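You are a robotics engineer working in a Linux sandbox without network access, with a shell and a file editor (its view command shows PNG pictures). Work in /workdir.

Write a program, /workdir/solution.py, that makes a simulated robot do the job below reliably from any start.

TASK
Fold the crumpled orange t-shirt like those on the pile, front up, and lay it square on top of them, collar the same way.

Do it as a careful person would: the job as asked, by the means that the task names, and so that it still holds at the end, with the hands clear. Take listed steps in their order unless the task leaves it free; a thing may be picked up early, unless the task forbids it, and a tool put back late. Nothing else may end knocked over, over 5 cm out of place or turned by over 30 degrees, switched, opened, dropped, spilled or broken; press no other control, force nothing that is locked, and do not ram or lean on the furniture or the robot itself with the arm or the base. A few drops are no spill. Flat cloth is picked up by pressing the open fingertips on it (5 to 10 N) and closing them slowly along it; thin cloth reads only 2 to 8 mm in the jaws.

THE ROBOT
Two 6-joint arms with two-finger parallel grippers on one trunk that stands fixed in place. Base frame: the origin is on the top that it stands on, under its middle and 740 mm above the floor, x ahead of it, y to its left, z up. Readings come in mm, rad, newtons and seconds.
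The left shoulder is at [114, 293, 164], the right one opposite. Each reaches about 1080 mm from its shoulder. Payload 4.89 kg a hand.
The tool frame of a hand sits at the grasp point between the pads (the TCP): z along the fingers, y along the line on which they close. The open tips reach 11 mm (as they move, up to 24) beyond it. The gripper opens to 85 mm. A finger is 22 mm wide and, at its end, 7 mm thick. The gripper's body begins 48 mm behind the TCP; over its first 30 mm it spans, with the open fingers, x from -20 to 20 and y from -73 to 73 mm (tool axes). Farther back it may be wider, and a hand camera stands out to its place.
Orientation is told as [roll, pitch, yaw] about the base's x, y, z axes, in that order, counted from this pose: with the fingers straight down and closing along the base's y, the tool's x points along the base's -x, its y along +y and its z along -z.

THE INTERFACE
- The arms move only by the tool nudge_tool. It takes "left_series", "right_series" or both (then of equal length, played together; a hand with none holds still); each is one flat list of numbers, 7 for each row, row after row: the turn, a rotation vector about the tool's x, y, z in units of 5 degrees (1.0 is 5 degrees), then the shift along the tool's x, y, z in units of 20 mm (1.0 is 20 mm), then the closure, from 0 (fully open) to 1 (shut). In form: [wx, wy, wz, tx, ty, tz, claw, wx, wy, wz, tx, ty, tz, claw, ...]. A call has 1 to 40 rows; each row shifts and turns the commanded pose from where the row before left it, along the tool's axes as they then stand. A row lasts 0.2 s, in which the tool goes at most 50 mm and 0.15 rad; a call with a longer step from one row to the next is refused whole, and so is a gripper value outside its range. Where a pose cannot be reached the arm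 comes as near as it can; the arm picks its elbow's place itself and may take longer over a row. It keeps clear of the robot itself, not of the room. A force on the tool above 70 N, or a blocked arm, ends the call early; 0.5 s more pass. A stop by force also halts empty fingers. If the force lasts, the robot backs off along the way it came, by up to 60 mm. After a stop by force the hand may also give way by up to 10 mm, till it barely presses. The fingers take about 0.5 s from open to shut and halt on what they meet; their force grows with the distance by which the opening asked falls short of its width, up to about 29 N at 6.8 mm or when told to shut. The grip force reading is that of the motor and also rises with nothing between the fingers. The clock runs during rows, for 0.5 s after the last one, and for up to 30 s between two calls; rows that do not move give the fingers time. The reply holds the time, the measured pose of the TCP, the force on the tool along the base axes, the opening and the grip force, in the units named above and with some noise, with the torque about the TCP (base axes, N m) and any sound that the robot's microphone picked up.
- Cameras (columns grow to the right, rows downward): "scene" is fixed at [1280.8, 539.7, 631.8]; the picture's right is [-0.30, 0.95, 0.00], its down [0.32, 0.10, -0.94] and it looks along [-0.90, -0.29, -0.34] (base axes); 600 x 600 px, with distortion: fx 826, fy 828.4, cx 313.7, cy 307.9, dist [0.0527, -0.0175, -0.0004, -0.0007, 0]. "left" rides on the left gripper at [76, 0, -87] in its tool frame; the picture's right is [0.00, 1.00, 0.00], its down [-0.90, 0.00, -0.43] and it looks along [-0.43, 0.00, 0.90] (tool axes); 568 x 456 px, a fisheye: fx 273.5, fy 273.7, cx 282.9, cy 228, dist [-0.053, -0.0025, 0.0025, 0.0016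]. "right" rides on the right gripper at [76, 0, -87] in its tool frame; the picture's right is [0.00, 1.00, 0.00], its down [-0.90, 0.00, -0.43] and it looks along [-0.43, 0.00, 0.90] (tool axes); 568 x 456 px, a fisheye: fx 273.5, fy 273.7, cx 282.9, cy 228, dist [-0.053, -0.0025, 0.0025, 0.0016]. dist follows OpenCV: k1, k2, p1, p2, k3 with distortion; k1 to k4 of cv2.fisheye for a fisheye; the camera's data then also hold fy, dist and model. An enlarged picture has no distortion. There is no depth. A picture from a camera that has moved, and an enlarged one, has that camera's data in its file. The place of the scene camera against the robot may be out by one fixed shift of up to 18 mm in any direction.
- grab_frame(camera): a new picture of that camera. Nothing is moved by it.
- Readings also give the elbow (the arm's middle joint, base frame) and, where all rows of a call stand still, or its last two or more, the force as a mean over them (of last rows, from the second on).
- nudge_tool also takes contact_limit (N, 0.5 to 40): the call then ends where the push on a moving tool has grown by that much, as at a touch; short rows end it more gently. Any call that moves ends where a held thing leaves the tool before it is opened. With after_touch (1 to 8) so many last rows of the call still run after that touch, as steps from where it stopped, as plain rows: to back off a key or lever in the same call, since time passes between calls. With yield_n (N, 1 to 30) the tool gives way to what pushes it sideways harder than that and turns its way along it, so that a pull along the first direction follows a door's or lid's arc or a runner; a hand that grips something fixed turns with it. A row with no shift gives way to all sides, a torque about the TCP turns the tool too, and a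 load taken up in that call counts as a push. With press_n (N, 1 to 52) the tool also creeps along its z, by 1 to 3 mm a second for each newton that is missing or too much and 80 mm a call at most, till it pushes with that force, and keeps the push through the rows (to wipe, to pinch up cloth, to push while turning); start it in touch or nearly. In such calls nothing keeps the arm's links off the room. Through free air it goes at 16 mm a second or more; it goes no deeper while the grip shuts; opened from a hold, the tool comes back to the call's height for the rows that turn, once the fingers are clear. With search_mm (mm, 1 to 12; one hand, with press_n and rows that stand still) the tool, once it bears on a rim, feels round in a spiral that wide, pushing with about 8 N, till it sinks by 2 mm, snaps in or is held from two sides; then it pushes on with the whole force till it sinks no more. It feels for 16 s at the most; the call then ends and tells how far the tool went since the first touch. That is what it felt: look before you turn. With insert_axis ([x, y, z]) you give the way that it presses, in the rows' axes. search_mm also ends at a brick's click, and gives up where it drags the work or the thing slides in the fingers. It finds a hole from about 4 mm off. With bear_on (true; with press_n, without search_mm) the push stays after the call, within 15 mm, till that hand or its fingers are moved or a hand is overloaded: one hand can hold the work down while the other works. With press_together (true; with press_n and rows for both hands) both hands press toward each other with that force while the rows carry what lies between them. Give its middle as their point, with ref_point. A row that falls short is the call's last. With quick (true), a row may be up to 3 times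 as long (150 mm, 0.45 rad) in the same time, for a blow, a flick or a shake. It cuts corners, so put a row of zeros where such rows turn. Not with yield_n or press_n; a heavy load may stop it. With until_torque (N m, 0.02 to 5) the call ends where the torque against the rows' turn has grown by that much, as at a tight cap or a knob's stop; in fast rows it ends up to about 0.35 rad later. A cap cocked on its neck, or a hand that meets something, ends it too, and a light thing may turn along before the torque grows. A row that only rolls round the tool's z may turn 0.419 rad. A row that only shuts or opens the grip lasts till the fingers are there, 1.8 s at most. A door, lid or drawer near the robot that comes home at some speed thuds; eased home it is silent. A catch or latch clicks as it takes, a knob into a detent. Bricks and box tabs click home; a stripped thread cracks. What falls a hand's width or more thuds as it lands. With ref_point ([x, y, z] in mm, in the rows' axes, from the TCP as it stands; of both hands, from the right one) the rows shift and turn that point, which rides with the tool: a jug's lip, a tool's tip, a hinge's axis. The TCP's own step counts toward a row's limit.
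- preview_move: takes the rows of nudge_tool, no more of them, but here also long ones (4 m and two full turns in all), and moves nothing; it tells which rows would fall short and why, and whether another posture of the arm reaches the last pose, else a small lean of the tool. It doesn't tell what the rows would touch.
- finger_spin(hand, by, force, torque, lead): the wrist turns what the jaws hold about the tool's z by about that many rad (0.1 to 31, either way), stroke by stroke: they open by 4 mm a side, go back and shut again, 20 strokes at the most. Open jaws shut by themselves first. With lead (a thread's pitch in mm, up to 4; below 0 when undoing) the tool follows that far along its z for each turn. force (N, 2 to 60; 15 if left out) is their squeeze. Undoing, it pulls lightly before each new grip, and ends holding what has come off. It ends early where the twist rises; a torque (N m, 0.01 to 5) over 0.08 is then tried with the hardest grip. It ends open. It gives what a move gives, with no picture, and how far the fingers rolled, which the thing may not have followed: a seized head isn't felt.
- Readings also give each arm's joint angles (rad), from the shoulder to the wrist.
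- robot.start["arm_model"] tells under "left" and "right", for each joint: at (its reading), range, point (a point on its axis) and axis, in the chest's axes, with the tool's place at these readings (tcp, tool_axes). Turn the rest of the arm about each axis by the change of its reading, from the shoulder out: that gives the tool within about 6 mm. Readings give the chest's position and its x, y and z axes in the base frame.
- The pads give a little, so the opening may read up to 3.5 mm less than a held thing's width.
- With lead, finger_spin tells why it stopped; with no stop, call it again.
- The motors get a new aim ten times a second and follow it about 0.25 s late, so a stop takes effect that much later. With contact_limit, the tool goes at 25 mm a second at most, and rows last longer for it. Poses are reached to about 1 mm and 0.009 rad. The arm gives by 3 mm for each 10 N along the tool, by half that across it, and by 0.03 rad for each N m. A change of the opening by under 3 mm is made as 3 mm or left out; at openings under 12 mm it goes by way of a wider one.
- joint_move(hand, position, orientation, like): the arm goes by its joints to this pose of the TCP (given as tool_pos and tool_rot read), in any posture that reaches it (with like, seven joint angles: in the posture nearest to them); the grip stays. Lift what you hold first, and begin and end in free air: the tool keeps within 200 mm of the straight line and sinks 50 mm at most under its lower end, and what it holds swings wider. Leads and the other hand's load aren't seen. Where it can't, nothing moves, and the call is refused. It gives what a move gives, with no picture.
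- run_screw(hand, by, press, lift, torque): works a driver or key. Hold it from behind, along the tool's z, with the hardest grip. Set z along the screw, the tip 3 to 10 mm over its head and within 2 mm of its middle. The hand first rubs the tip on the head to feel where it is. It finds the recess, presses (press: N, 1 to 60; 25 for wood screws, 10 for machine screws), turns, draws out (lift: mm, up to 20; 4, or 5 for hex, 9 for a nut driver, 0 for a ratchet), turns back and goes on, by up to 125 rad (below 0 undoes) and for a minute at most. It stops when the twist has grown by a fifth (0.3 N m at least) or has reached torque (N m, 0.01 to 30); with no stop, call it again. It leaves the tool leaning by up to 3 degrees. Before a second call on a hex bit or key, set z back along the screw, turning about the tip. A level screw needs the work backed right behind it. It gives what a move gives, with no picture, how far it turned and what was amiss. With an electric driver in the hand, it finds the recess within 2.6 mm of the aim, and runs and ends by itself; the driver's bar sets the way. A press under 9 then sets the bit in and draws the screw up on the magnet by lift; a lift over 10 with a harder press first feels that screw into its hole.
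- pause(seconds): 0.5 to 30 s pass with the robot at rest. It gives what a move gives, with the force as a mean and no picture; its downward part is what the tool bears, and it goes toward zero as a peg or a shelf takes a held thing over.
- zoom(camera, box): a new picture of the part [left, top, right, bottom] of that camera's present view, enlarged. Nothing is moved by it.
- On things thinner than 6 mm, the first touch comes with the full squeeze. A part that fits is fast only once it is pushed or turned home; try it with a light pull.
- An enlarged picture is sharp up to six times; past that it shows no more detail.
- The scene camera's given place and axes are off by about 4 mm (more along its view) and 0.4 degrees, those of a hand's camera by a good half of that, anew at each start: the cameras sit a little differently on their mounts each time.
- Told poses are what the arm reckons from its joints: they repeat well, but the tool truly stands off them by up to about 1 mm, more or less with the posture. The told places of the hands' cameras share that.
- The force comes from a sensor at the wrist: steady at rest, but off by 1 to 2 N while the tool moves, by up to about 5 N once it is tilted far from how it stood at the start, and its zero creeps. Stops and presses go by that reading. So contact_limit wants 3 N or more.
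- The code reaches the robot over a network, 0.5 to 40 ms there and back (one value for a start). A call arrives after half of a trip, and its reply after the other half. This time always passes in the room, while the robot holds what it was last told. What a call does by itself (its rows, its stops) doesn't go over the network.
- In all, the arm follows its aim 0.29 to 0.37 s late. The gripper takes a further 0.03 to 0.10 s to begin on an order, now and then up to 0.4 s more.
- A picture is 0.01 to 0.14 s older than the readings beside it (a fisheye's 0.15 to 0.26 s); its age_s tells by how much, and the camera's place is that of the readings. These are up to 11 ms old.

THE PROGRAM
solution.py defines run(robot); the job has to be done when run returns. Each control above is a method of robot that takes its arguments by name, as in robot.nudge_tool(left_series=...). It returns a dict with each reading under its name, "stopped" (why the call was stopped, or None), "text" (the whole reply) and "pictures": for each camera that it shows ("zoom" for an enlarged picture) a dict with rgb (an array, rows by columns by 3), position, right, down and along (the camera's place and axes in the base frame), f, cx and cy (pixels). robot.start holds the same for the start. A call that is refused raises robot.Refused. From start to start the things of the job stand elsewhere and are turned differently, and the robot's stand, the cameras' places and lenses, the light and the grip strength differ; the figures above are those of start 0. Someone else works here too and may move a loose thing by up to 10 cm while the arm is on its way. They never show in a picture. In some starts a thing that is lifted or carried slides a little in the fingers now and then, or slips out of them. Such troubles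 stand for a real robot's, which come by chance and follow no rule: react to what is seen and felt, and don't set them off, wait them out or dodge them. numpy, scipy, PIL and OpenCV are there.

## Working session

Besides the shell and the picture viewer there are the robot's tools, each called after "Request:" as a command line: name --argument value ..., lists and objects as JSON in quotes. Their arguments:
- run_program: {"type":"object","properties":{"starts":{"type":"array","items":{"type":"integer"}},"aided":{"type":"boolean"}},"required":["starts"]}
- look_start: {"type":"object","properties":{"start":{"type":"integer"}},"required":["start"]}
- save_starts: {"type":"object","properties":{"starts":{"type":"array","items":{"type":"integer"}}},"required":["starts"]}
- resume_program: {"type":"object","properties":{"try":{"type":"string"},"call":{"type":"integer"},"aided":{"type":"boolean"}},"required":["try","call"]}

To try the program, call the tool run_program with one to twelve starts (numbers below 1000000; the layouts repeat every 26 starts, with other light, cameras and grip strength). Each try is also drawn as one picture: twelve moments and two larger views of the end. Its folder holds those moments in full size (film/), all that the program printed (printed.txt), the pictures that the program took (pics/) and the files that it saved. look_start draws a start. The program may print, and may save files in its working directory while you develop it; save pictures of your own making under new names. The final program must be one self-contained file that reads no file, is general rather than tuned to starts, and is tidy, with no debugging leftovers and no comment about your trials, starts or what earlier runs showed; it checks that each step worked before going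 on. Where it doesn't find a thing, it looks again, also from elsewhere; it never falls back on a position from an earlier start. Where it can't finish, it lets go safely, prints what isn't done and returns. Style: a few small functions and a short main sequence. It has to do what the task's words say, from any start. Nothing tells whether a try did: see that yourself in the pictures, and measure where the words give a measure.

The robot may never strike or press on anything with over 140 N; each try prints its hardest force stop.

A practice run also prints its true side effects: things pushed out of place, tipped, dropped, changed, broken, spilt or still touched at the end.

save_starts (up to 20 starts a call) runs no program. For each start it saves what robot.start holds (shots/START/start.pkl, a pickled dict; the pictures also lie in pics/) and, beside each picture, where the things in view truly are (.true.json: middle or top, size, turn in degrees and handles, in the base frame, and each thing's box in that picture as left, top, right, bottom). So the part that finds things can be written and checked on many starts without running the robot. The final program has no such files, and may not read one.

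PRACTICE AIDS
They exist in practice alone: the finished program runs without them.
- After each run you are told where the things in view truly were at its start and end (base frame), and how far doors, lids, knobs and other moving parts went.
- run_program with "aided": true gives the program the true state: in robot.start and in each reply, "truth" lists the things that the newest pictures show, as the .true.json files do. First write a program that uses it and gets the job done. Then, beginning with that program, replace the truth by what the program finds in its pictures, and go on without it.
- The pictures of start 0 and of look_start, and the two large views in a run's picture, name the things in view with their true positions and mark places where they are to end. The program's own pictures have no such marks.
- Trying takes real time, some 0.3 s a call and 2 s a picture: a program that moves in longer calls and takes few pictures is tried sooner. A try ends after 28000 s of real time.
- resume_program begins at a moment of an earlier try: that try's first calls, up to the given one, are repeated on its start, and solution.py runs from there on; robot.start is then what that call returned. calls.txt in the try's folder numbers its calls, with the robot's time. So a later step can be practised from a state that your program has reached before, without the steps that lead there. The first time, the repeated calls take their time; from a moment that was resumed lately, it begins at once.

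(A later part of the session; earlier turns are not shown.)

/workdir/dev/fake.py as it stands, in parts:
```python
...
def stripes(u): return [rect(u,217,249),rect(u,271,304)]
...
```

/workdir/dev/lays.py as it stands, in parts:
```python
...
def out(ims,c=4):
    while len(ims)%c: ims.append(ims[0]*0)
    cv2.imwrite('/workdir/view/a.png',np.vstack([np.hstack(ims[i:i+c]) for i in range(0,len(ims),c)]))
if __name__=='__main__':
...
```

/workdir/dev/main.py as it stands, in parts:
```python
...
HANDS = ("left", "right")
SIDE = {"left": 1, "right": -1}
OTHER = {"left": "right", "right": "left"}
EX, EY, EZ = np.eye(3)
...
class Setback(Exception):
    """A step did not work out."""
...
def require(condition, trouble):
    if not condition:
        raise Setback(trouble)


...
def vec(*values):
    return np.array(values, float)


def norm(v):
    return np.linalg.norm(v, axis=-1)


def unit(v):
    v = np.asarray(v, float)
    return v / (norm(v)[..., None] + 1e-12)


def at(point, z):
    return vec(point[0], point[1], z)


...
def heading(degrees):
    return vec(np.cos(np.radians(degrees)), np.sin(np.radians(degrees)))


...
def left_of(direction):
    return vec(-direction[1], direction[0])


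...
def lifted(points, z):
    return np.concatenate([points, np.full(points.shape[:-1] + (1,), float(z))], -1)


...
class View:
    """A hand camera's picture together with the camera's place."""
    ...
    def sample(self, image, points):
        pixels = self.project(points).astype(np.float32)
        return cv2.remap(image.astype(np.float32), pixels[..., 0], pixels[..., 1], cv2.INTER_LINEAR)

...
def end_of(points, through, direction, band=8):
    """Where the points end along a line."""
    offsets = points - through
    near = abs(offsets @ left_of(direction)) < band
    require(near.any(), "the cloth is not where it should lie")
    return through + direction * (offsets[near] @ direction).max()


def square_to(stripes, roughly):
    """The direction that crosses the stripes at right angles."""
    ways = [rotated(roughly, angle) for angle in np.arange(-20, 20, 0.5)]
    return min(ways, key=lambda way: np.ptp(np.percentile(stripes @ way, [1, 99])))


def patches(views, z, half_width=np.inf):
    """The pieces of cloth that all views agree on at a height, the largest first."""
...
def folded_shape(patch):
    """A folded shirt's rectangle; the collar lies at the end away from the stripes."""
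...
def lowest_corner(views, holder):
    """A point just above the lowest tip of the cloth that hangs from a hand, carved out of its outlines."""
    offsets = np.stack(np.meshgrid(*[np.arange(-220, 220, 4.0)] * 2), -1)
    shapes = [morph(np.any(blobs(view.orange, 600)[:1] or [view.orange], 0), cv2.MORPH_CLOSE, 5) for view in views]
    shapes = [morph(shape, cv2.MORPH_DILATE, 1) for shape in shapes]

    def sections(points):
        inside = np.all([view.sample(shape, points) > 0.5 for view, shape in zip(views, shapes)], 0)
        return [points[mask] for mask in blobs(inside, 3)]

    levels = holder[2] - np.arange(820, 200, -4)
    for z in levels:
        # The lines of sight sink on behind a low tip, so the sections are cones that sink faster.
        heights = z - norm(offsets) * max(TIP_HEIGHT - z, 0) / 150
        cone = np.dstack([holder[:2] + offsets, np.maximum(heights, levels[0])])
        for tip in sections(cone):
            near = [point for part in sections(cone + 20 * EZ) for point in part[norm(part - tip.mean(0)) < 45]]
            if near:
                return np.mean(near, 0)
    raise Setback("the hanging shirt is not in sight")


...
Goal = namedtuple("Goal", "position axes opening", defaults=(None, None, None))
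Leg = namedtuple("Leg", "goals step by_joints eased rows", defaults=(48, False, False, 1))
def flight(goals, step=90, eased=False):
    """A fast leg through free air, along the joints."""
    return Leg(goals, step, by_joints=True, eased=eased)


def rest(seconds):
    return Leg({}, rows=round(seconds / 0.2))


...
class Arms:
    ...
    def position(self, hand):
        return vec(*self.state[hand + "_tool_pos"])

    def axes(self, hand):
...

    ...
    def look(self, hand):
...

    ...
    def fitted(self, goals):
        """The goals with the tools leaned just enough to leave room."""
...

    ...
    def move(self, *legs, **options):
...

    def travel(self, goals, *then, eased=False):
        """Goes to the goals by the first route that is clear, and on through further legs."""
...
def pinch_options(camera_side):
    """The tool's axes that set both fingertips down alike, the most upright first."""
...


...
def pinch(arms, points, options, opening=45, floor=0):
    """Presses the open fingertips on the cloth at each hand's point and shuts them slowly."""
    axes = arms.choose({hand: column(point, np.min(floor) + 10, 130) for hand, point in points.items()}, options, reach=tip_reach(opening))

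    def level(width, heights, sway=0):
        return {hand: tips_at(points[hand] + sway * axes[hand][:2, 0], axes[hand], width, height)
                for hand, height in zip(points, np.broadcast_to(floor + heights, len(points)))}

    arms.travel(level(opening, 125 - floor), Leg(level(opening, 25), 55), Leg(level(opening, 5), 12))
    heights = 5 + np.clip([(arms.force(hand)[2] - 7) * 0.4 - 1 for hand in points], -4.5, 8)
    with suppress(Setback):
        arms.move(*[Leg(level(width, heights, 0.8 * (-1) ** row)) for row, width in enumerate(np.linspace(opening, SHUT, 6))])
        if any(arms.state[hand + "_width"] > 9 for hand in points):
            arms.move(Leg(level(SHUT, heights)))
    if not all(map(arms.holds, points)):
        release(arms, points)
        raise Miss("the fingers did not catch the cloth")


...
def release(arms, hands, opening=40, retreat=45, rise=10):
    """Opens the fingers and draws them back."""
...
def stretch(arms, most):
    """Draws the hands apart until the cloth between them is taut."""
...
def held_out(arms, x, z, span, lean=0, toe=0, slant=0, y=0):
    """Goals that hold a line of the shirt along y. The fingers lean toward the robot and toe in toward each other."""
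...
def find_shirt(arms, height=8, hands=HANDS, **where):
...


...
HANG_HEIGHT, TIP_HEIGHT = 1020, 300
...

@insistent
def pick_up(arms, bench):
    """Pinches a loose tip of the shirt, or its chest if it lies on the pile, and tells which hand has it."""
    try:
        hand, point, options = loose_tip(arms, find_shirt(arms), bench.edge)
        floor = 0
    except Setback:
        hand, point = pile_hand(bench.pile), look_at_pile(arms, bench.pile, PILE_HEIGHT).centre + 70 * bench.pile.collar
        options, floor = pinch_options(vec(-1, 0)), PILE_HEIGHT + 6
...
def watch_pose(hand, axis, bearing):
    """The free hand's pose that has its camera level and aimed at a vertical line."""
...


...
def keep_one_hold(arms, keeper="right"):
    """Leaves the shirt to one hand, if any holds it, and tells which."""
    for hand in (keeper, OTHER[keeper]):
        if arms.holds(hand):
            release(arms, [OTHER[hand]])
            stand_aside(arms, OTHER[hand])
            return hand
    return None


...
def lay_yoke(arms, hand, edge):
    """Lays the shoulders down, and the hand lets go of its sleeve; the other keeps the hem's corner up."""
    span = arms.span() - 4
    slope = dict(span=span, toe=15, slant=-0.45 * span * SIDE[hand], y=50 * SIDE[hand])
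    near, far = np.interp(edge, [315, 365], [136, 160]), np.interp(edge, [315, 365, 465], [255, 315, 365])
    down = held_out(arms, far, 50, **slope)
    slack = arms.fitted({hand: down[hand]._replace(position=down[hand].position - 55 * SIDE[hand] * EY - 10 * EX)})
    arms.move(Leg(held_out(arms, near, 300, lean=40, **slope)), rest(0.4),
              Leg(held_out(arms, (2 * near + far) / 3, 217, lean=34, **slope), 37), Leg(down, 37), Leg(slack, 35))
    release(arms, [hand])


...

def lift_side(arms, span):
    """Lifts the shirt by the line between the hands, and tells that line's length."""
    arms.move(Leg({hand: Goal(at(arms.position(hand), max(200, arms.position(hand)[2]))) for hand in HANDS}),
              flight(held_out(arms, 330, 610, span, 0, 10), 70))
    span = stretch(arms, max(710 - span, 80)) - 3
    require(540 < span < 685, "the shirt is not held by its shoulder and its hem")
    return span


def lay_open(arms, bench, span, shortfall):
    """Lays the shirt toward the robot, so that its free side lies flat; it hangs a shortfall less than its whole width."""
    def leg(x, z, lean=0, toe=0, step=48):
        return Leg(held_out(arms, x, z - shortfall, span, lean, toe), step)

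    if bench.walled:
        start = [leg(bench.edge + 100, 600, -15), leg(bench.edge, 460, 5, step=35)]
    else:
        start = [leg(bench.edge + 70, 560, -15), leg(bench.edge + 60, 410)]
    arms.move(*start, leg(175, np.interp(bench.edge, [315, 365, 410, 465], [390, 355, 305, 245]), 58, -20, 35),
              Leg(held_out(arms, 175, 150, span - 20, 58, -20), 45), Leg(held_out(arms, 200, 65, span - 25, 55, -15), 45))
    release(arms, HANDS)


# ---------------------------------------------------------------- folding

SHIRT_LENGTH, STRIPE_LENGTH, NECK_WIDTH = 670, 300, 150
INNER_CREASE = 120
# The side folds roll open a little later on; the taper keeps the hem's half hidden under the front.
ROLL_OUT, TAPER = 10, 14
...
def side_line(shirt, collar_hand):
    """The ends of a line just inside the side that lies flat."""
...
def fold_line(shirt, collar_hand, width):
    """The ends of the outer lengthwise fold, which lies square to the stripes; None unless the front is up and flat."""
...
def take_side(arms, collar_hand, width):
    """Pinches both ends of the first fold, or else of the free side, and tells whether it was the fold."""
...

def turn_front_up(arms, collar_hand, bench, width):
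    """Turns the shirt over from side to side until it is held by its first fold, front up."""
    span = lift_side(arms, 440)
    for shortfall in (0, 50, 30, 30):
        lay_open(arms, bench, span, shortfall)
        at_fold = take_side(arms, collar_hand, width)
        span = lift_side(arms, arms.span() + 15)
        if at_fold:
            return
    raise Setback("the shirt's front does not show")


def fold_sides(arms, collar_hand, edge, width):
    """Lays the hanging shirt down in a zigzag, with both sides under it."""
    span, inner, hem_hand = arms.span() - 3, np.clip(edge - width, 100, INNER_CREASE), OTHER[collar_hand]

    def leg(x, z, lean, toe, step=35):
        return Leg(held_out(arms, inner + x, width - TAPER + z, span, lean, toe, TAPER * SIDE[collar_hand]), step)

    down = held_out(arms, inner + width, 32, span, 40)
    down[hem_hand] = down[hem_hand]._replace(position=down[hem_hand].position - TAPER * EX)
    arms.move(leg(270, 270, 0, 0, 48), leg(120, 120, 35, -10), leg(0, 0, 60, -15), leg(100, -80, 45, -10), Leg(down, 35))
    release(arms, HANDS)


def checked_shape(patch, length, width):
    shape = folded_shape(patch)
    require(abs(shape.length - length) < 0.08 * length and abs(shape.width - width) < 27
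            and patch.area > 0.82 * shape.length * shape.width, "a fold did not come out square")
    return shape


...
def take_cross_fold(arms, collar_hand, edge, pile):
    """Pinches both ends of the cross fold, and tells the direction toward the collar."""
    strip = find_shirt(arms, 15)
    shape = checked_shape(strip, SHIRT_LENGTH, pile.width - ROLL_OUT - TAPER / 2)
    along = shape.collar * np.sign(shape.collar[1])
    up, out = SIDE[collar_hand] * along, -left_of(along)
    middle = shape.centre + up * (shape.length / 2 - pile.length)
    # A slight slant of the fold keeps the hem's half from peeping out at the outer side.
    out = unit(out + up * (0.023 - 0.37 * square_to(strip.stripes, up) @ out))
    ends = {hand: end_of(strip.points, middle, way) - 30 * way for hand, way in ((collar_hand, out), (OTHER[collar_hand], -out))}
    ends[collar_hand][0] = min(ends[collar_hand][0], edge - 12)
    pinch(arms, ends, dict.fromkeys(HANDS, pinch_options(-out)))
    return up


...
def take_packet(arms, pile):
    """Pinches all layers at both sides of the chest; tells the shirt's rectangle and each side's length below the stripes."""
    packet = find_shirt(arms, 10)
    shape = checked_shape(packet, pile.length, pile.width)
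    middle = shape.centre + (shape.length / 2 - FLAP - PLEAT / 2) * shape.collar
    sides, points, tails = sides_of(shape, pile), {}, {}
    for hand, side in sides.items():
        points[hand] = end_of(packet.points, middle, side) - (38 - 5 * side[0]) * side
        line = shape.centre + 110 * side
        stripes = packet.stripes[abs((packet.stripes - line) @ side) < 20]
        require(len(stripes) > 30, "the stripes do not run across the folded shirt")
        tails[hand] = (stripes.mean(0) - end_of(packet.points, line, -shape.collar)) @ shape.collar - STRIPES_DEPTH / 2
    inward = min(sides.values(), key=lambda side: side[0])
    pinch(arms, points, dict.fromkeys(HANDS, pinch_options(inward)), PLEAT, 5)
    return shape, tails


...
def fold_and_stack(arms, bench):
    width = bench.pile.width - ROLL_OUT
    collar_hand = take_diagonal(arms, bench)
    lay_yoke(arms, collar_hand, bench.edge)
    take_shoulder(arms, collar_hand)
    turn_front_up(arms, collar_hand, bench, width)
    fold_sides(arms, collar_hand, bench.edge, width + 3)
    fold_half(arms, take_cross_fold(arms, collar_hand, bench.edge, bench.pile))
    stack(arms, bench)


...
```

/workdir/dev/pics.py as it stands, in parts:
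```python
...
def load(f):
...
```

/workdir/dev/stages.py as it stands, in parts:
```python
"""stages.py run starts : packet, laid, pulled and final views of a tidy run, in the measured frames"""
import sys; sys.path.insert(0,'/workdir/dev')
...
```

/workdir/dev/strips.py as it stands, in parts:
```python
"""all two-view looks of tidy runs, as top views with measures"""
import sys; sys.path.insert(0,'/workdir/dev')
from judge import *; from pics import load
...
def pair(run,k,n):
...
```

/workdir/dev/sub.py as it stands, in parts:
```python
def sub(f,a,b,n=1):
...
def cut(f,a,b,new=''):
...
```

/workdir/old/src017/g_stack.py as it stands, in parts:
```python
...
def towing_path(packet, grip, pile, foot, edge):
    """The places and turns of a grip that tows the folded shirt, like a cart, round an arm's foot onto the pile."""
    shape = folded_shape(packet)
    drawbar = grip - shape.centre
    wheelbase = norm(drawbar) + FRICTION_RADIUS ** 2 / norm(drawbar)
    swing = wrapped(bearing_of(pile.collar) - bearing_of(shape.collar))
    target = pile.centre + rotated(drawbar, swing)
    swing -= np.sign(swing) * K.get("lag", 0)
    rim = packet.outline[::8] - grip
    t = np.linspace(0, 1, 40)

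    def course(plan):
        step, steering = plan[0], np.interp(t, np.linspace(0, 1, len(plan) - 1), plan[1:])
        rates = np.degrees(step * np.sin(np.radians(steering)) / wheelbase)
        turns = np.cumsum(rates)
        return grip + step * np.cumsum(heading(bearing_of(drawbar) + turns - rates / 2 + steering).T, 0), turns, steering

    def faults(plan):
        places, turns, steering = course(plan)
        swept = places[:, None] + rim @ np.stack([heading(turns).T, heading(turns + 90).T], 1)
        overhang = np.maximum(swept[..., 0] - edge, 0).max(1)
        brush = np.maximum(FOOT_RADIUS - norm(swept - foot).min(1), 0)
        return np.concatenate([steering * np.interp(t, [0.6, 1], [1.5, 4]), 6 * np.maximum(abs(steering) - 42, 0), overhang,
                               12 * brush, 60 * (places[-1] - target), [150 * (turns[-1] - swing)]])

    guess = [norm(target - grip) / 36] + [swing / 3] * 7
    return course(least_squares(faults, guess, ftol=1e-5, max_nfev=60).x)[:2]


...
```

View /workdir/view/b.png

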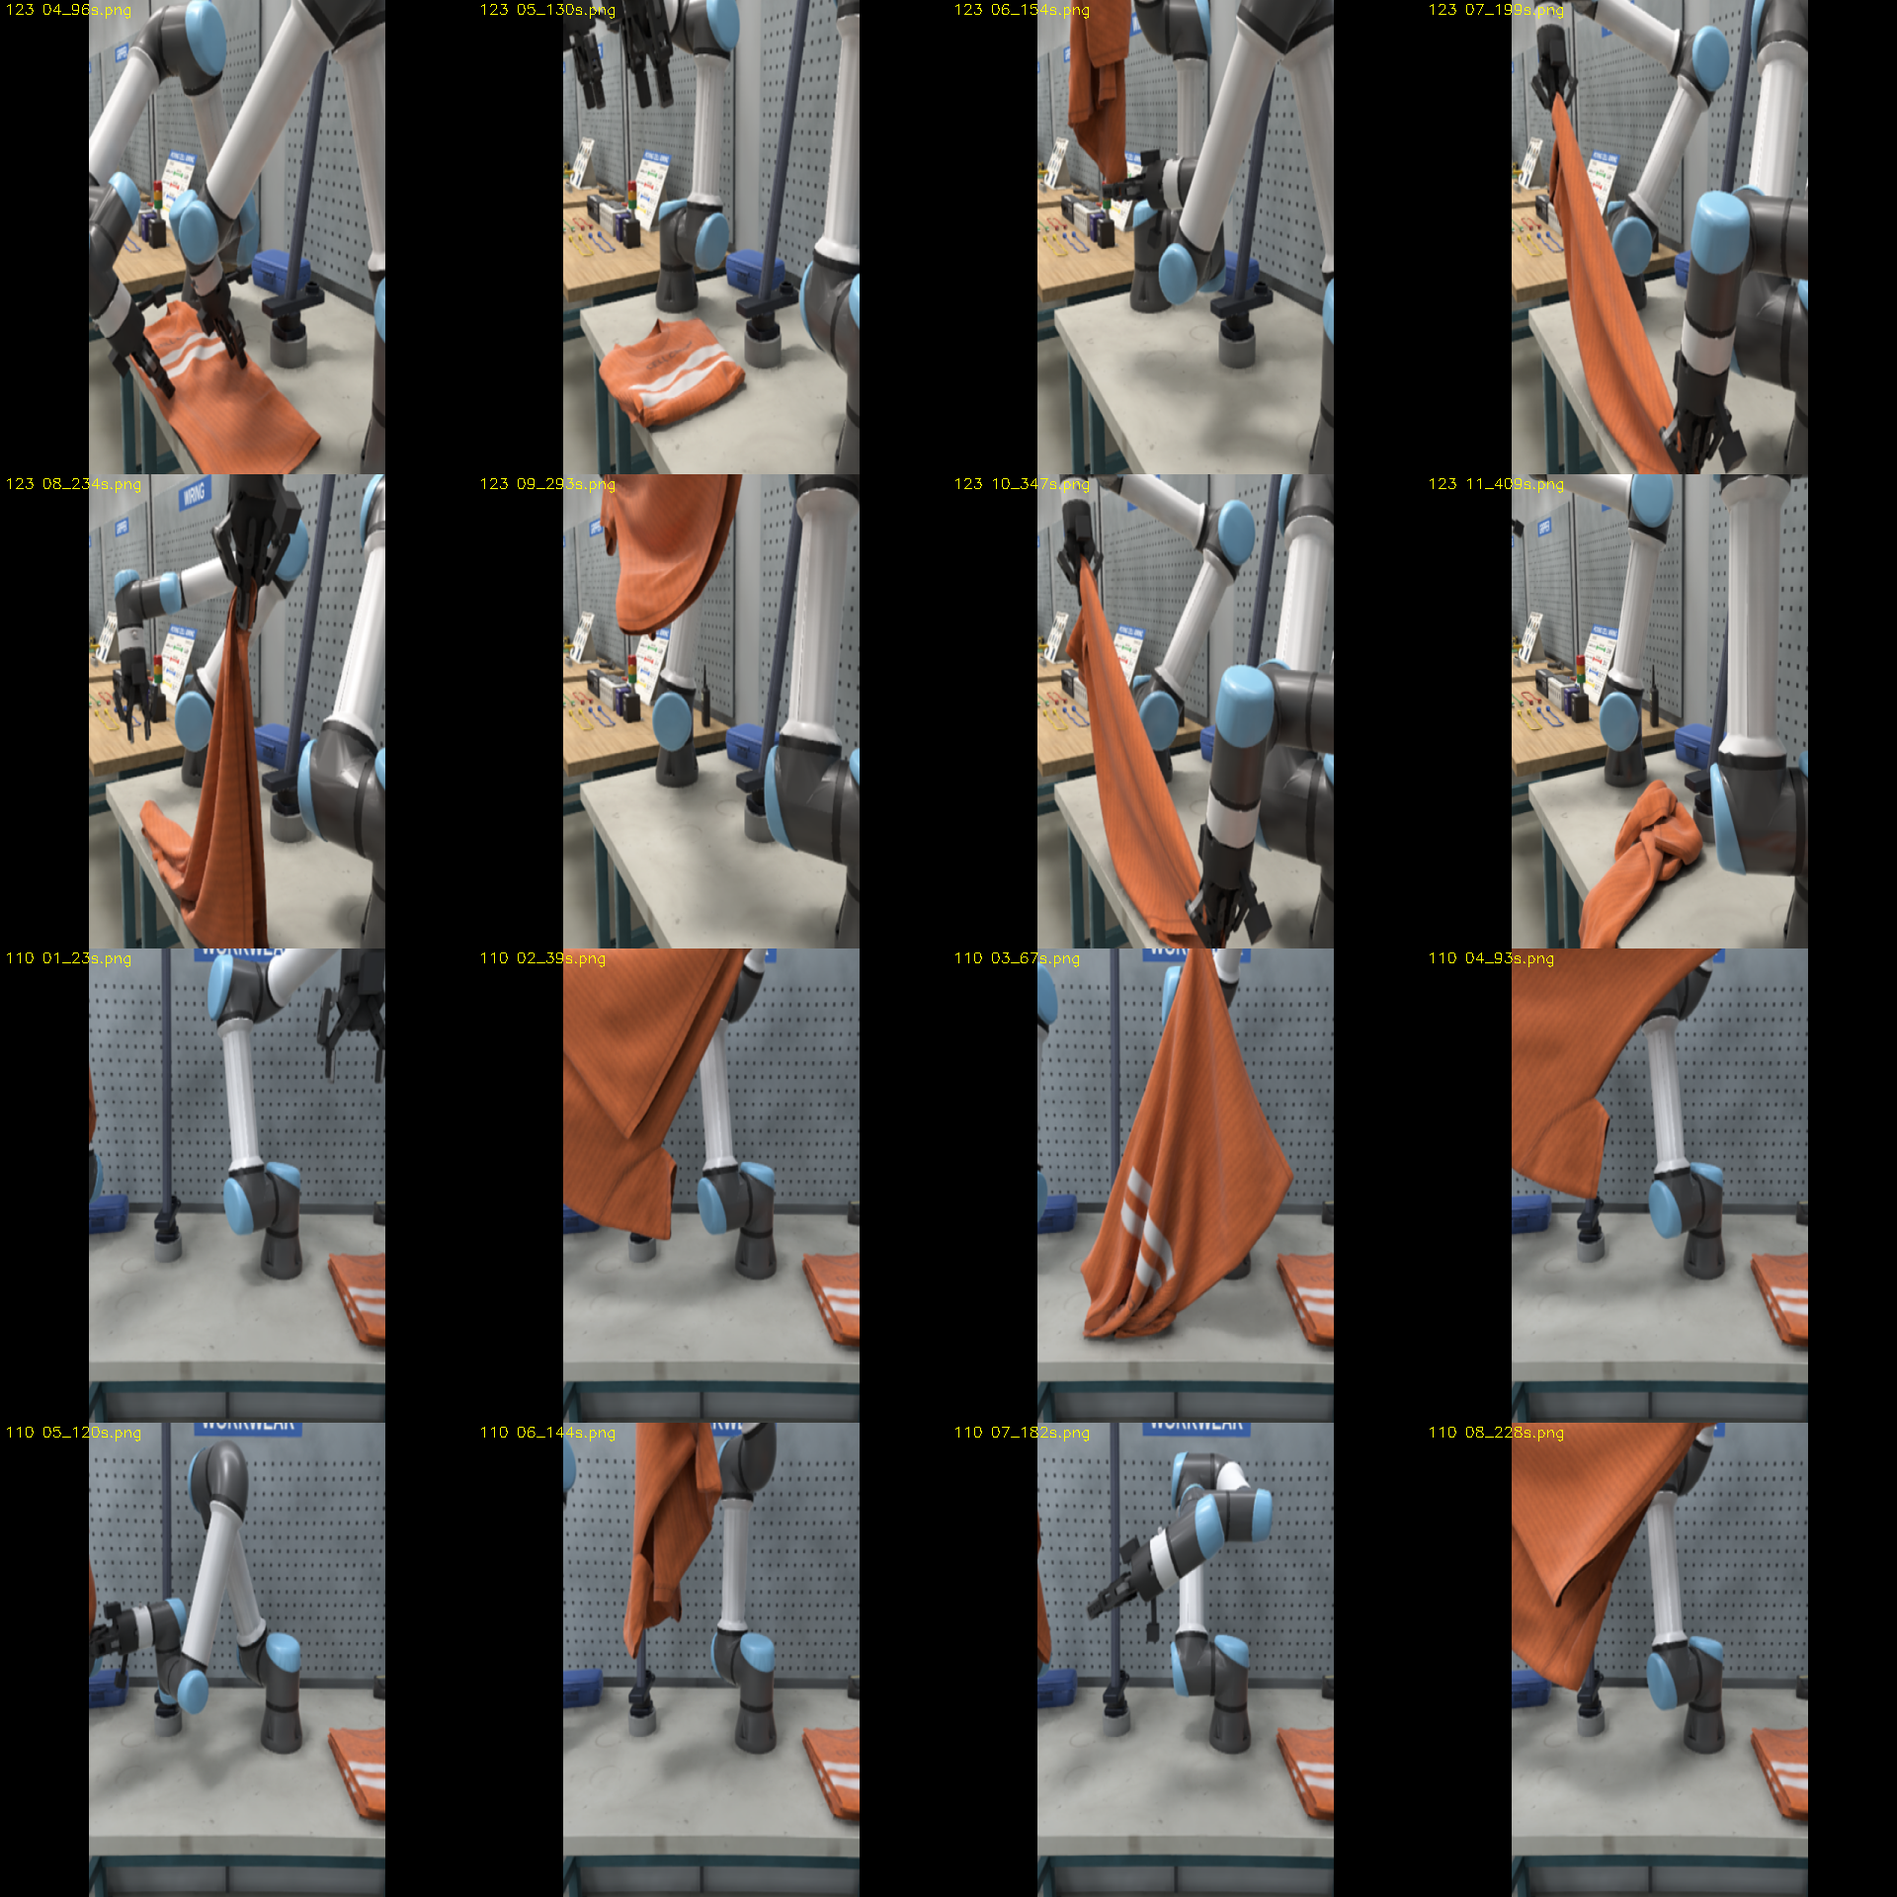

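```bash
cd /workdir && cat > /tmp/e.py <<'EOF'
import sys; sys.path.insert(0,'/workdir/dev')
from sub import *
# hanging corner
sub('src/b_see.py','''    """A point just above the lowest tip of the cloth that hangs from a hand, carved out of its outlines."""''',
'''    """A point just above the lowest tip of the cloth that hangs from a hand, carved out of its outlines; None if none shows."""''')
sub('src/b_see.py','    levels = holder[2] - np.arange(820, 200, -4)\n','    levels = TIP_HEIGHT + np.arange(-100, 250, 4)\n')
sub('src/b_see.py','    raise Setback("the hanging shirt is not in sight")\n','    return None\n')
sub('src/e_unfold.py','''@insistent
def take_lowest_corner(arms, hand):
    top, views = arms.position(OTHER[hand]), []
    for bearing in (126, 98):
        arms.travel({hand: watch_pose(hand, top, bearing)}, rest(0.2))
        views.append(arms.look(hand))
    point = lowest_corner(views, top)
''','''def sight_lowest_corner(arms, hand):
    """Lowers the hanging shirt until its lowest corner is level with the free hand's camera; tells the corner and its views."""
    for _ in range(4):
        top, views = arms.position(OTHER[hand]), []
        for bearing in (126, 98):
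            arms.travel({hand: watch_pose(hand, top, bearing)}, rest(0.2))
            views.append(arms.look(hand))
        point = lowest_corner(views, top)
        too_high = 200 if point is None else point[2] - TIP_HEIGHT
        if too_high < 70:
            return point, views
        if top[2] - too_high < HANG_HEIGHT - 420:
            break
        arms.move(Leg(arms.fitted({OTHER[hand]: Goal(top - too_high * EZ, arms.axes(OTHER[hand]))}), 35))
    raise Setback("the hanging shirt is not in sight")


@insistent
def take_lowest_corner(arms, hand):
    point, views = sight_lowest_corner(arms, hand)
''')
sub('src/e_unfold.py','''    with suppress(Setback):
        point = lowest_corner(views + [arms.look(hand)], top)
        arms.move(''','''    point = lowest_corner(views + [arms.look(hand)], arms.position(OTHER[hand]))
    with suppress(Setback):
        require(point is not None, "the hanging corner has moved")
        arms.move(''')
sub('src/e_unfold.py','''    span = arms.span() - 4
    slope''','''    span = arms.span() - 8
    slope''')
cut('src/e_unfold.py','def lift_side(',None,'''def lift_side(arms, span):
    """Lifts the shirt by the line between the hands, and draws that line taut."""
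    arms.move(Leg({hand: Goal(at(arms.position(hand), max(200, arms.position(hand)[2]))) for hand in HANDS}),
              flight(held_out(arms, 330, 610, span, 0, 10), 70))
    require(540 < stretch(arms, max(710 - span, 80)) < 690, "the shirt is not held by its shoulder and its hem")


def lay_open(arms, collar_hand, bench, shortfall):
    """Lays the shirt toward the robot, so that its free side lies flat; it hangs a shortfall less than its whole width."""
    span = arms.span() - 3

    def leg(x, z, lean=0, toe=0, step=48):
        return Leg(held_out(arms, x, max(z - shortfall, 120), span, lean, toe, 22 * SIDE[collar_hand]), step)

    if bench.walled:
        start = [leg(bench.edge + 100, 575, -15), leg(bench.edge, 435, 5, step=35)]
    else:
        start = [leg(bench.edge + 70, 550, -15), leg(bench.edge + 60, 390)]
    arms.move(*start, leg(175, np.interp(bench.edge, [315, 365, 410, 465], [345, 315, 288, 225]), 58, -20, 35),
              Leg(held_out(arms, 160, 140, span - 20, 58, -20), 45), Leg(held_out(arms, 168, 65, span - 25, 55, -15), 45))
    release(arms, HANDS)


''')
sub('src/f_fold.py','SHIRT_LENGTH, STRIPE_LENGTH, NECK_WIDTH = 670, 300, 150\nINNER_CREASE = 120\n','SHIRT_LENGTH, SHIRT_WIDTH, STRIPE_LENGTH, NECK_WIDTH = 670, 474, 300, 150\nINNER_CREASE, GATHERED = 120, 33\n')
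cut('src/f_fold.py','@insistent\ndef take_side(','def fold_sides(','''def lift_by_line(arms, ends):
    pinch(arms, ends, {hand: pinch_options(unit(ends[hand] - ends[OTHER[hand]])) for hand in HANDS})
    lift_side(arms, arms.span() + 15)


@insistent
def lift_by_side(arms, collar_hand):
    """Lifts the shirt by the side that lies flat, and tells how much of its width the hold takes up."""
    shirt = find_shirt(arms, 5)
    ends = side_line(shirt, collar_hand)
    middle = (ends["left"] + ends["right"]) / 2
    lift_by_line(arms, ends)
    return max(end_of(shirt.points, middle, vec(1, 0))[0] - middle[0], 0) + GATHERED


@insistent
def lift_by_fold(arms, collar_hand, width):
    """Lifts the shirt by its outer fold if the front lies open for that, and tells whether it did."""
    ends = fold_line(find_shirt(arms, 5), collar_hand, width)
    if ends:
        lift_by_line(arms, ends)
    return bool(ends)


''')
cut('src/f_fold.py','def checked_shape(','@insistent\ndef take_cross_fold','''def is_straight(strip, width):
    """Tells whether the shirt, folded lengthwise, has the width all along and lies square to its stripes."""
    shape = folded_shape(strip)
    across = left_of(shape.collar)
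    widths = [norm(end_of(strip.points, point, across) - end_of(strip.points, point, -across))
              for point in shape.centre + np.outer([0.38, 0, -0.42], shape.length * shape.collar)]
    return (np.ptp(widths) < 27 and abs(np.mean(widths) - width) < 22 and abs(shape.length - SHIRT_LENGTH) < 45
            and abs(square_to(strip.stripes, shape.collar) @ across) < 0.14)


def fold_lengthwise(arms, collar_hand, bench):
    """Turns the shirt over from side to side until its front lies open, and folds the sides under; crooked folds are undone."""
    width, shortfall = bench.pile.width - ROLL_OUT, 0
    lift_side(arms, 440)
    for _ in range(6):
        lay_open(arms, collar_hand, bench, shortfall)
        shortfall = 0
        if lift_by_fold(arms, collar_hand, width):
            fold_sides(arms, collar_hand, bench.edge, width + 3)
            if is_straight(find_shirt(arms, 15), width - TAPER):
                return
            shortfall = (SHIRT_WIDTH - width) / 2
        shortfall += lift_by_side(arms, collar_hand)
    raise Setback("the sides do not fold straight")


''')
sub('src/f_fold.py','    shape = checked_shape(strip, SHIRT_LENGTH, pile.width - ROLL_OUT - TAPER / 2)\n','    shape = folded_shape(strip)\n')
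sub('src/g_stack.py','    shape = checked_shape(packet, pile.length, pile.width)\n','''    shape = folded_shape(packet)
    require(max(abs(shape.length - pile.length), abs(shape.width - pile.width)) < 27
            and packet.area > 0.82 * shape.length * shape.width, "the cross fold did not come out square")
''')
sub('src/g_stack.py','''    width = bench.pile.width - ROLL_OUT
    collar_hand = take''','''    collar_hand = take''')
sub('src/g_stack.py','''    turn_front_up(arms, collar_hand, bench, width)
    fold_sides(arms, collar_hand, bench.edge, width + 3)
''','''    fold_lengthwise(arms, collar_hand, bench)
''')
EOF
cat dev/sub.py; python /tmp/e.py && cat src/[a-z]_*.py > dev/main.py && cat > /tmp/s.py <<'EOF'
import sys; sys.path.insert(0,'/workdir/dev')
from strips import *
def rep(name,V):
    try:
        p=patches(V,15,560)[0]; s=folded_shape(p); a=left_of(s.collar)
        w=[norm(end_of(p.points,q,a)-end_of(p.points,q,-a)) for q in s.centre+np.outer([.38,0,-.42],s.length*s.collar)]
        print(name,is_straight(p,256),np.round(w),round(s.length),round(square_to(p.stripes,s.collar)@a,2),end=' ')
    except Exception as e: print(name,e,end=' ')
for a in '105:65 107:65 114:65 118:65 120:65 124:65 104:65 126:187 115:160 127:76 123:64'.split():
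    k,n=a.split(':'); rep(a,pair('028',k,int(n))); print()
for r in sorted(glob.glob('/workdir/runs/02[5-7]_*')):
    F=sorted(glob.glob(r+'/p*_take_cross_fold.pkl')); G=sorted(glob.glob(r+'/p*_take_packet.pkl'))
    if len(F)>1:
        rep(r[-12:],[View(pickle.load(open(f,'rb'))) for f in F[:2]])
        if len(G)>1:
            with suppress(Exception):
                s=folded_shape(patches([View(pickle.load(open(f,'rb'))) for f in G[:2]],10,560)[0]); print(f'packet {s.length:.0f}x{s.width:.0f}',end='')
        print()
EOF
python /tmp/s.py
```

```text
def sub(f,a,b,n=1):
    f='/workdir/'+f; s=open(f).read(); assert a in s,(f,a); open(f,'w').write(s.replace(a,b,n))
def cut(f,a,b,new=''):
    f='/workdir/'+f; s=open(f).read(); i=s.index(a); j=s.index(b,i) if b else len(s); open(f,'w').write(s[:i]+new+s[j:])
105:65 True [240. 248. 246.] 656 -0.01 
107:65 True [255. 254. 252.] 676 0.03 
114:65 True [250. 258. 252.] 667 -0.01 
118:65 True [256. 266. 260.] 680 0.03 
120:65 True [246. 252. 259.] 685 0.03 
124:65 True [241. 247. 246.] 680 -0.01 
104:65 True [254. 262. 256.] 673 -0.01 
126:187 True [248. 268. 250.] 662 0.03 
115:160 True [248. 250. 248.] 678 0.03 
127:76 False [236. 258. 218.] 676 -0.03 
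123:64 False [232. 262. 242.] 705 0.15 
/026_start52 True [238. 248. 238.] 683 0.02 packet 372x285
/026_start59 True [253. 258. 264.] 685 0.07 packet 353x295
/026_start62 True [246. 244. 248.] 677 0.02 packet 357x282
/026_start64 True [244. 255. 252.] 669 0.04 packet 354x283
/026_start70 True [248. 258. 252.] 660 -0.01 packet 361x285
/026_start71 True [240. 238. 232.] 665 0.07 packet 376x271
/026_start72 True [256. 258. 252.] 661 0.01 packet 372x288
/026_start74 True [242. 256. 256.] 676 -0.02 packet 356x285
/026_start77 True [246. 248. 252.] 660 0.01 packet 361x279
027_start101 True [247. 251. 233.] 676 -0.02 
/027_start78 True [252. 252. 252.] 686 0.03 packet 346x298
/027_start79 True [244. 252. 254.] 660 -0.01 packet 356x274
/027_start80 False [167. 240. 230.] 729 -0.34 
/027_start85 True [248. 252. 254.] 665 0.01 
/027_start87 True [244. 251. 250.] 673 0.05 packet 347x289
/027_start90 True [246. 252. 253.] 670 0.02 packet 361x282
/027_start92 True [248. 250. 250.] 672 0.02 packet 353x287
/027_start97 True [254. 256. 250.] 666 0.02 packet 368x283
```

```bash
cd /workdir && python - <<'EOF'
import pickle,glob,json,sys
sys.path.insert(0,'dev')
from main import *
np.set_printoptions(suppress=True,precision=0,linewidth=200)
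D=pickle.load(open(sorted(glob.glob('runs/027_start90/p*_inspect.pkl'))[0],'rb'))
for t in D['things']:
    if 'shirt' in t['name']: print(json.dumps(t)[:900])
for r in sorted(glob.glob('runs/02[67]_*')):
    F=sorted(glob.glob(r+'/p*_inspect.pkl'))
    if not F or 'lies_square' not in open(r+'/log.txt').read(): continue
    T=pickle.load(open(F[0],'rb')).get('things') or []
    P=[t for t in T if 'folded' in t['name']]; S=[t for t in T if t['name']=='orange t-shirt']
    if not P or not S: continue
    p=max(P,key=lambda t:t['centre'][2]); s=S[0]; c=heading(p['yaw']+90); A=np.column_stack([c,left_of(c)])
    rel=lambda x:(np.array(x)[...,:2]-p['centre'][:2])@A
    print(r[-11:],s.get('size'),'centre',rel(s['centre']),'neck',rel(s['neck']),'corners',rel(s['corners']).tolist() and rel(s['corners']).round().astype(int).tolist(),s['top_z'])
EOF
```

```text
Traceback (most recent call last):
  File "<stdin>", line 5, in <module>
IndexError: list index out of range
```

```bash
cd /workdir && python - <<'EOF'
import pickle,glob,json,sys
sys.path.insert(0,'dev')
from main import *
np.set_printoptions(suppress=True,precision=0,linewidth=200)
D=pickle.load(open(sorted(glob.glob('runs/026_start62/p*_inspect.pkl'))[0],'rb'))
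for t in D['things']:
    if 'shirt' in t['name']: print(json.dumps(t)[:900])
for r in sorted(glob.glob('runs/02[67]_*')):
    F=sorted(glob.glob(r+'/p*_inspect.pkl'))
    if not F or 'lies_square' not in open(r+'/log.txt').read(): continue
    T=pickle.load(open(F[0],'rb')).get('things') or []
    P=[t for t in T if 'folded' in t['name']]; S=[t for t in T if t['name']=='orange t-shirt']
    if not P or not S: continue
    p=max(P,key=lambda t:t['centre'][2]); s=S[0]; c=heading(p['yaw']+90); A=np.column_stack([c,left_of(c)])
    rel=lambda x:(np.array(x)[...,:2]-p['centre'][:2])@A
    print(r[-11:],s.get('size'),'centre',rel(s['centre']),'neck',rel(s['neck']),'corners',rel(s['corners']).round().astype(int).tolist(),s['top_z'])
EOF
```

```text
{"name": "orange t-shirt", "centre": [289.0, 670.0, 51.0], "corners": [[446.0, 538.0, 48.0], [445.0, 795.0, 47.0], [137.0, 813.0, 53.0], [134.0, 532.0, 57.0]], "top_z": 77.0, "own_corners": [[146.0, 612.0, 49.0], [156.0, 737.0, 50.0], [207.0, 601.0, 49.0], [236.0, 736.0, 63.0]], "lies_open": 0.27, "neck": [118.0, 672.0, 41.0]}
{"name": "folded orange t-shirt", "centre": [279.0, 668.0, 29.0], "size": [286.0, 372.0, 20.0], "yaw": 92.0, "tilt": 0, "foot_top_z": [20.0, 39.0]}
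{"name": "folded orange t-shirt", "centre": [270.0, 664.0, 9.0], "size": [286.0, 372.0, 20.0], "yaw": 90.0, "tilt": 0, "foot_top_z": [-4.0, 22.0]}
026_start59 None centre [-17.   7.] neck [144.   8.] corners [[-161, 148], [-169, -123], [131, -135], [133, 140]] 83.0
026_start62 None centre [-10.  -2.] neck [161. -10.] corners [[-162, 136], [-170, -121], [137, -150], [150, 131]] 77.0
026_start64 None centre [-42. -29.] neck [134. -43.] corners [[-210, -146], [94, -169], [131, 91], [-182, 117]] 77.0
026_start70 None centre [-42.  -7.] neck [137.  -9.] corners [[-188, 128], [-199, -136], [114, -151], [125, 122]] 77.0
026_start71 None centre [-18.  -6.] neck [159.  -3.] corners [[-178, 152], [-181, -107], [139, -133], [130, 127]] 93.0
026_start72 None centre [-10. -12.] neck [165. -32.] corners [[-151, 133], [-167, -140], [129, -153], [157, 114]] 84.0
026_start77 None centre [-48. -20.] neck [130. -42.] corners [[-187, 125], [-208, -141], [102, -153], [127, 98]] 76.0
027_start78 None centre [-14.   5.] neck [151. -13.] corners [[-166, 141], [-172, -127], [122, -144], [132, 135]] 75.0
027_start79 None centre [-13.   3.] neck [164.  -3.] corners [[-167, 139], [-170, -132], [144, -130], [155, 127]] 74.0
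027_start87 None centre [ 33. 652.] neck [ 30. 468.] corners [[-114, 488], [160, 475], [165, 806], [-92, 814]] 38.0
027_start92 None centre [-46.  -2.] neck [116. -15.] corners [[-210, -118], [87, -159], [115, 131], [-187, 142]] 75.0
027_start97 None centre [-16.  -2.] neck [139.   5.] corners [[-157, 136], [-173, -118], [140, -120], [128, 125]] 93.0
```

```bash
cd /workdir && cat > /tmp/p.py <<'EOF'
import pickle,glob,json,sys
sys.path.insert(0,'/workdir/dev')
from main import *
rows=[]
for r in sys.argv[1:]:
    F=sorted(glob.glob(f'/workdir/runs/{r}/p*_left_survey.pkl')); D=[pickle.load(open(f,'rb')) for f in F]
    P=[t for d in D for t in d.get('things') or [] if 'folded' in t['name']]; p=max(P,key=lambda t:t['centre'][2]); print(p, min(P,key=lambda t:t['centre'][2]))
    c=heading(p['yaw']+90); A=np.array([-c,-left_of(c)]); ims=[]
    for d,z in [(D[2],39),(D[2],25),(D[1],39),(D[1],25)]:
        w=View(d); print(w.position.round())
        u,v=np.meshgrid(np.arange(-230,231.,.8),np.arange(-200,201.,.8),indexing='ij'); Q=lifted(vec(*p['centre'][:2])+np.dstack([u,v])@A,z)
        im=np.dstack([w.sample(w.rgb[...,k],Q) for k in (2,1,0)]).astype(np.uint8).copy()
        cv2.rectangle(im,(int(57/.8),int(44/.8)),(int(343/.8),int(416/.8)),(255,0,0)); cv2.putText(im,f'{r} z{z}',(4,14),0,.5,(0,255,255)); ims.append(im)
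    rows.append(np.hstack(ims))
cv2.imwrite('/workdir/view/a.png',np.vstack(rows))
EOF
python /tmp/p.py 026_start62 027_start79
```

```text
{'name': 'folded orange t-shirt', 'centre': [261.0, 674.0, 29.0], 'size': [286.0, 372.0, 20.0], 'yaw': 91.0, 'tilt': 0, 'foot_top_z': [20.0, 39.0]} {'name': 'folded orange t-shirt', 'centre': [261.0, 674.0, 29.0], 'size': [286.0, 372.0, 20.0], 'yaw': 91.0, 'tilt': 0, 'foot_top_z': [20.0, 39.0]}
[368. 700. 545.]
[368. 700. 545.]
[398. 301. 487.]
[398. 301. 487.]
{'name': 'folded orange t-shirt', 'centre': [261.0, 724.0, 29.0], 'size': [286.0, 372.0, 20.0], 'yaw': 91.0, 'tilt': 0, 'foot_top_z': [20.0, 39.0]} {'name': 'folded orange t-shirt', 'centre': [261.0, 724.0, 29.0], 'size': [286.0, 372.0, 20.0], 'yaw': 91.0, 'tilt': 0, 'foot_top_z': [20.0, 39.0]}
[368. 700. 543.]
[368. 700. 543.]
[398. 300. 488.]
[398. 300. 488.]
```

View /workdir/view/a.png

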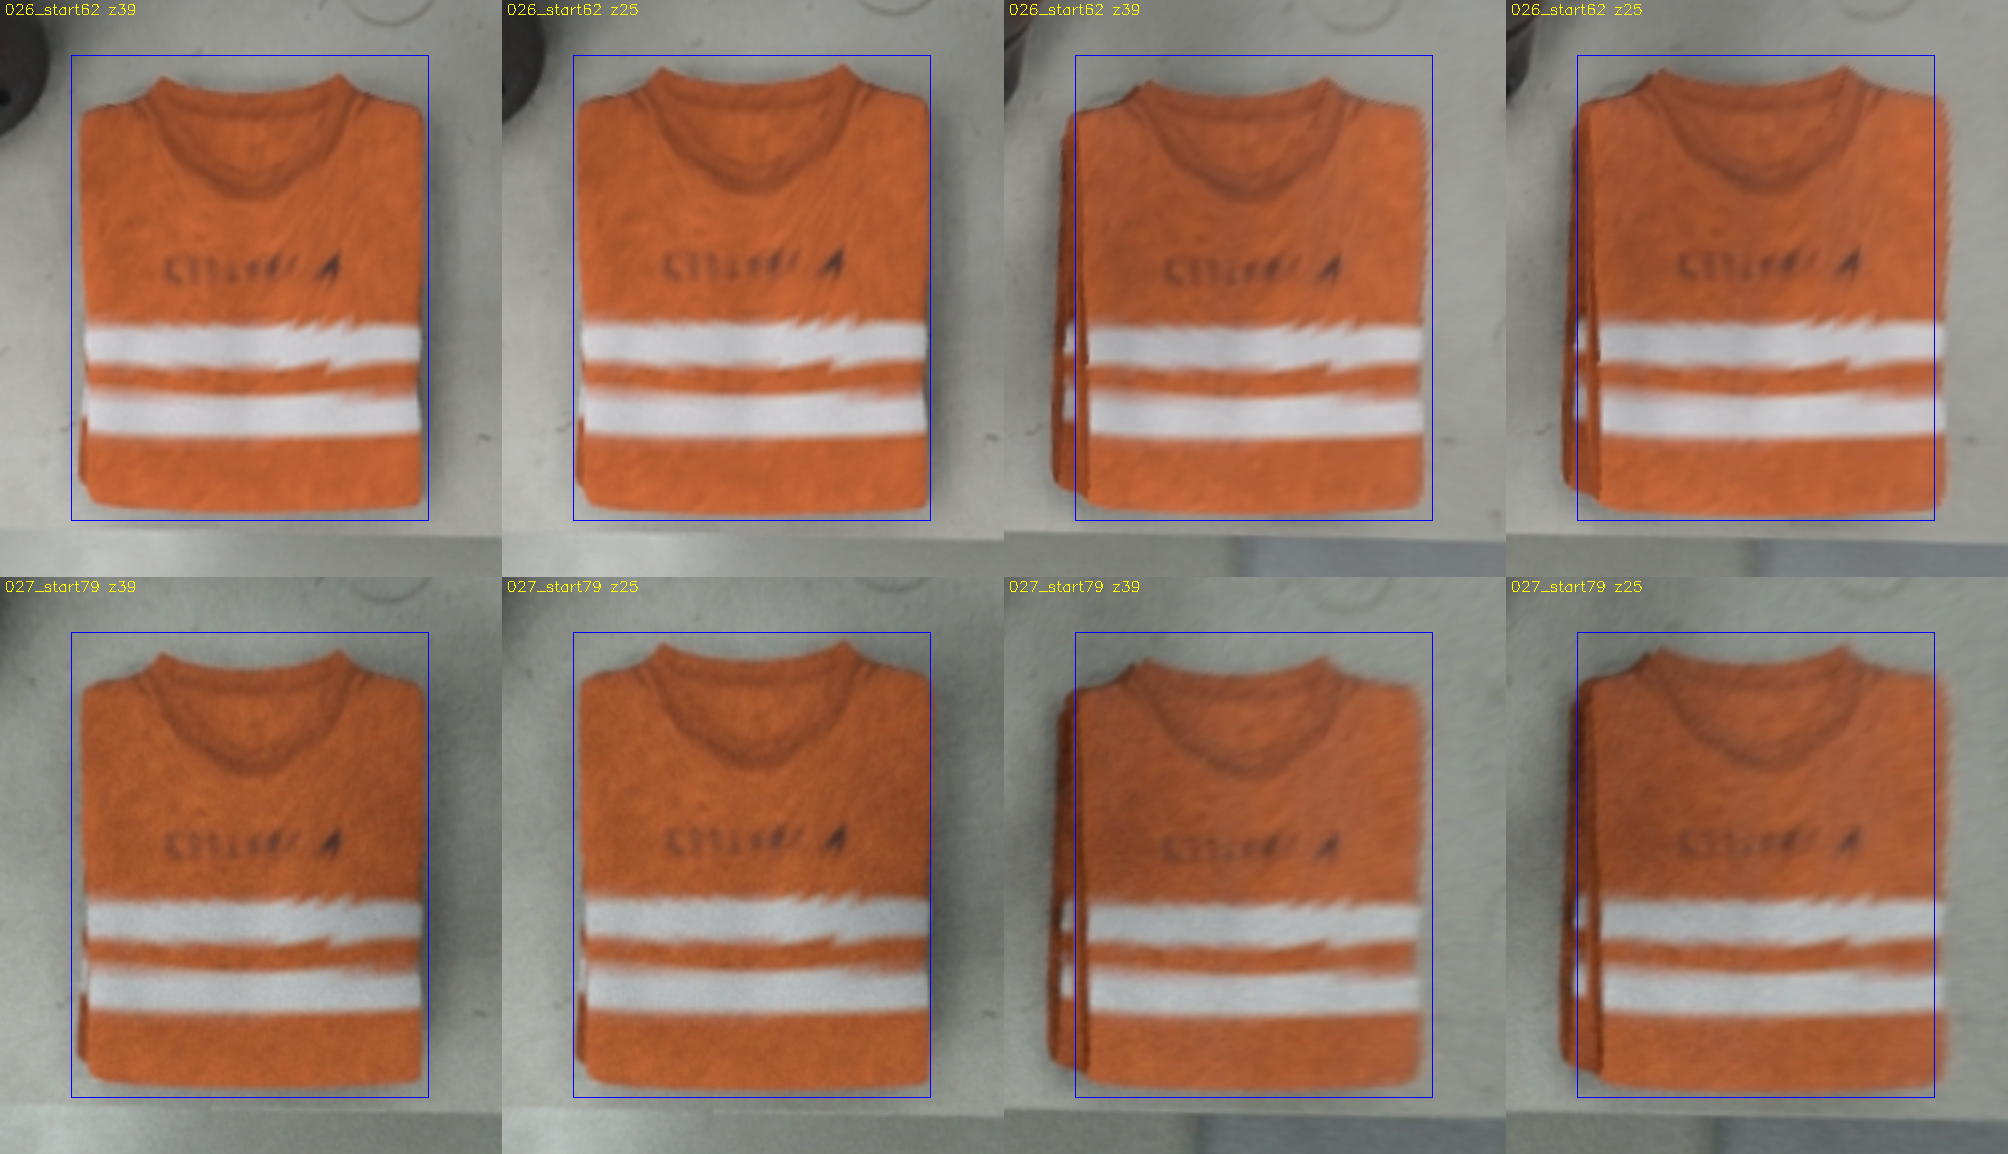

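```bash
cd /workdir && cat > /tmp/p2.py <<'EOF'
import pickle,glob,json,sys
sys.path.insert(0,'/workdir/dev')
from main import *
np.set_printoptions(suppress=True,precision=0,linewidth=200)
cols=[]
for r in sys.argv[1:]:
  ims=[]
  for st,z in (('take_packet',10),('inspect',48)):
    F=sorted(glob.glob(f'/workdir/runs/{r}/p*_left_{st}.pkl')); d=pickle.load(open(F[-1],'rb')); s=d['truth']; w=View(d)
    if st=='inspect':
        p=max([t for t in d['things'] if 'folded' in t['name']],key=lambda t:t['centre'][2]); c=heading(p['yaw']+90); o=vec(*p['centre'][:2])
    else:
        V=[w,View(pickle.load(open(sorted(glob.glob(f'/workdir/runs/{r}/p*_right_{st}.pkl'))[-1],'rb')))]; S=folded_shape(patches(V,10,560)[0]); c,o=S.collar,S.centre; w=V[1]; print(r,'measured',S.length)
    A=np.array([-c,-left_of(c)])
    u,v=np.meshgrid(np.arange(-230,231.),np.arange(-200,201.),indexing='ij'); Q=lifted(o+np.dstack([u,v])@A,z)
    im=np.dstack([w.sample(w.rgb[...,k],Q) for k in (2,1,0)]).astype(np.uint8).copy()
    cv2.rectangle(im,(57,44),(343,416),(255,0,0)); cv2.putText(im,f'{r} z{z}',(4,14),0,.5,(0,255,255)); ims.append(im)
    R=(np.array(s['corners']+[s['neck']])[:,:2]-o)@A.T; print('  ',st,R[:,0],w.position)
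    for a,b in R: cv2.circle(im,(int(b+200),int(a+230)),3,(255,0,0),-1)
  cols.append(np.vstack(ims))
cv2.imwrite('/workdir/view/a.png',np.hstack(cols))
EOF
python /tmp/p2.py 026_start62 026_start59 027_start79 027_start78 027_start97
```

```text
026_start62 measured 357.01934814453125
   take_packet [-159.  161.  171. -159. -166.] [ 327. -189.  534.]
   inspect [ 162.  170. -137. -150. -161.] [282. 669. 499.]
026_start59 measured 353.2070007324219
   take_packet [-149.  159.  177. -146. -155.] [ 330. -191.  533.]
   inspect [ 161.  169. -131. -133. -144.] [281. 664. 499.]
027_start79 measured 355.7677307128906
   take_packet [-161.  162.  174. -156. -164.] [ 329. -192.  532.]
   inspect [ 167.  170. -144. -155. -164.] [260. 714. 499.]
027_start78 measured 346.2828369140625
   take_packet [-144.  160.  167. -152. -156.] [ 329. -192.  532.]
   inspect [ 166.  172. -122. -132. -151.] [223. 718. 499.]
027_start97 measured 368.1580505371094
   take_packet [-159.  164.  183. -151. -165.] [ 329. -190.  534.]
   inspect [ 157.  173. -140. -128. -139.] [190. 676. 499.]
```

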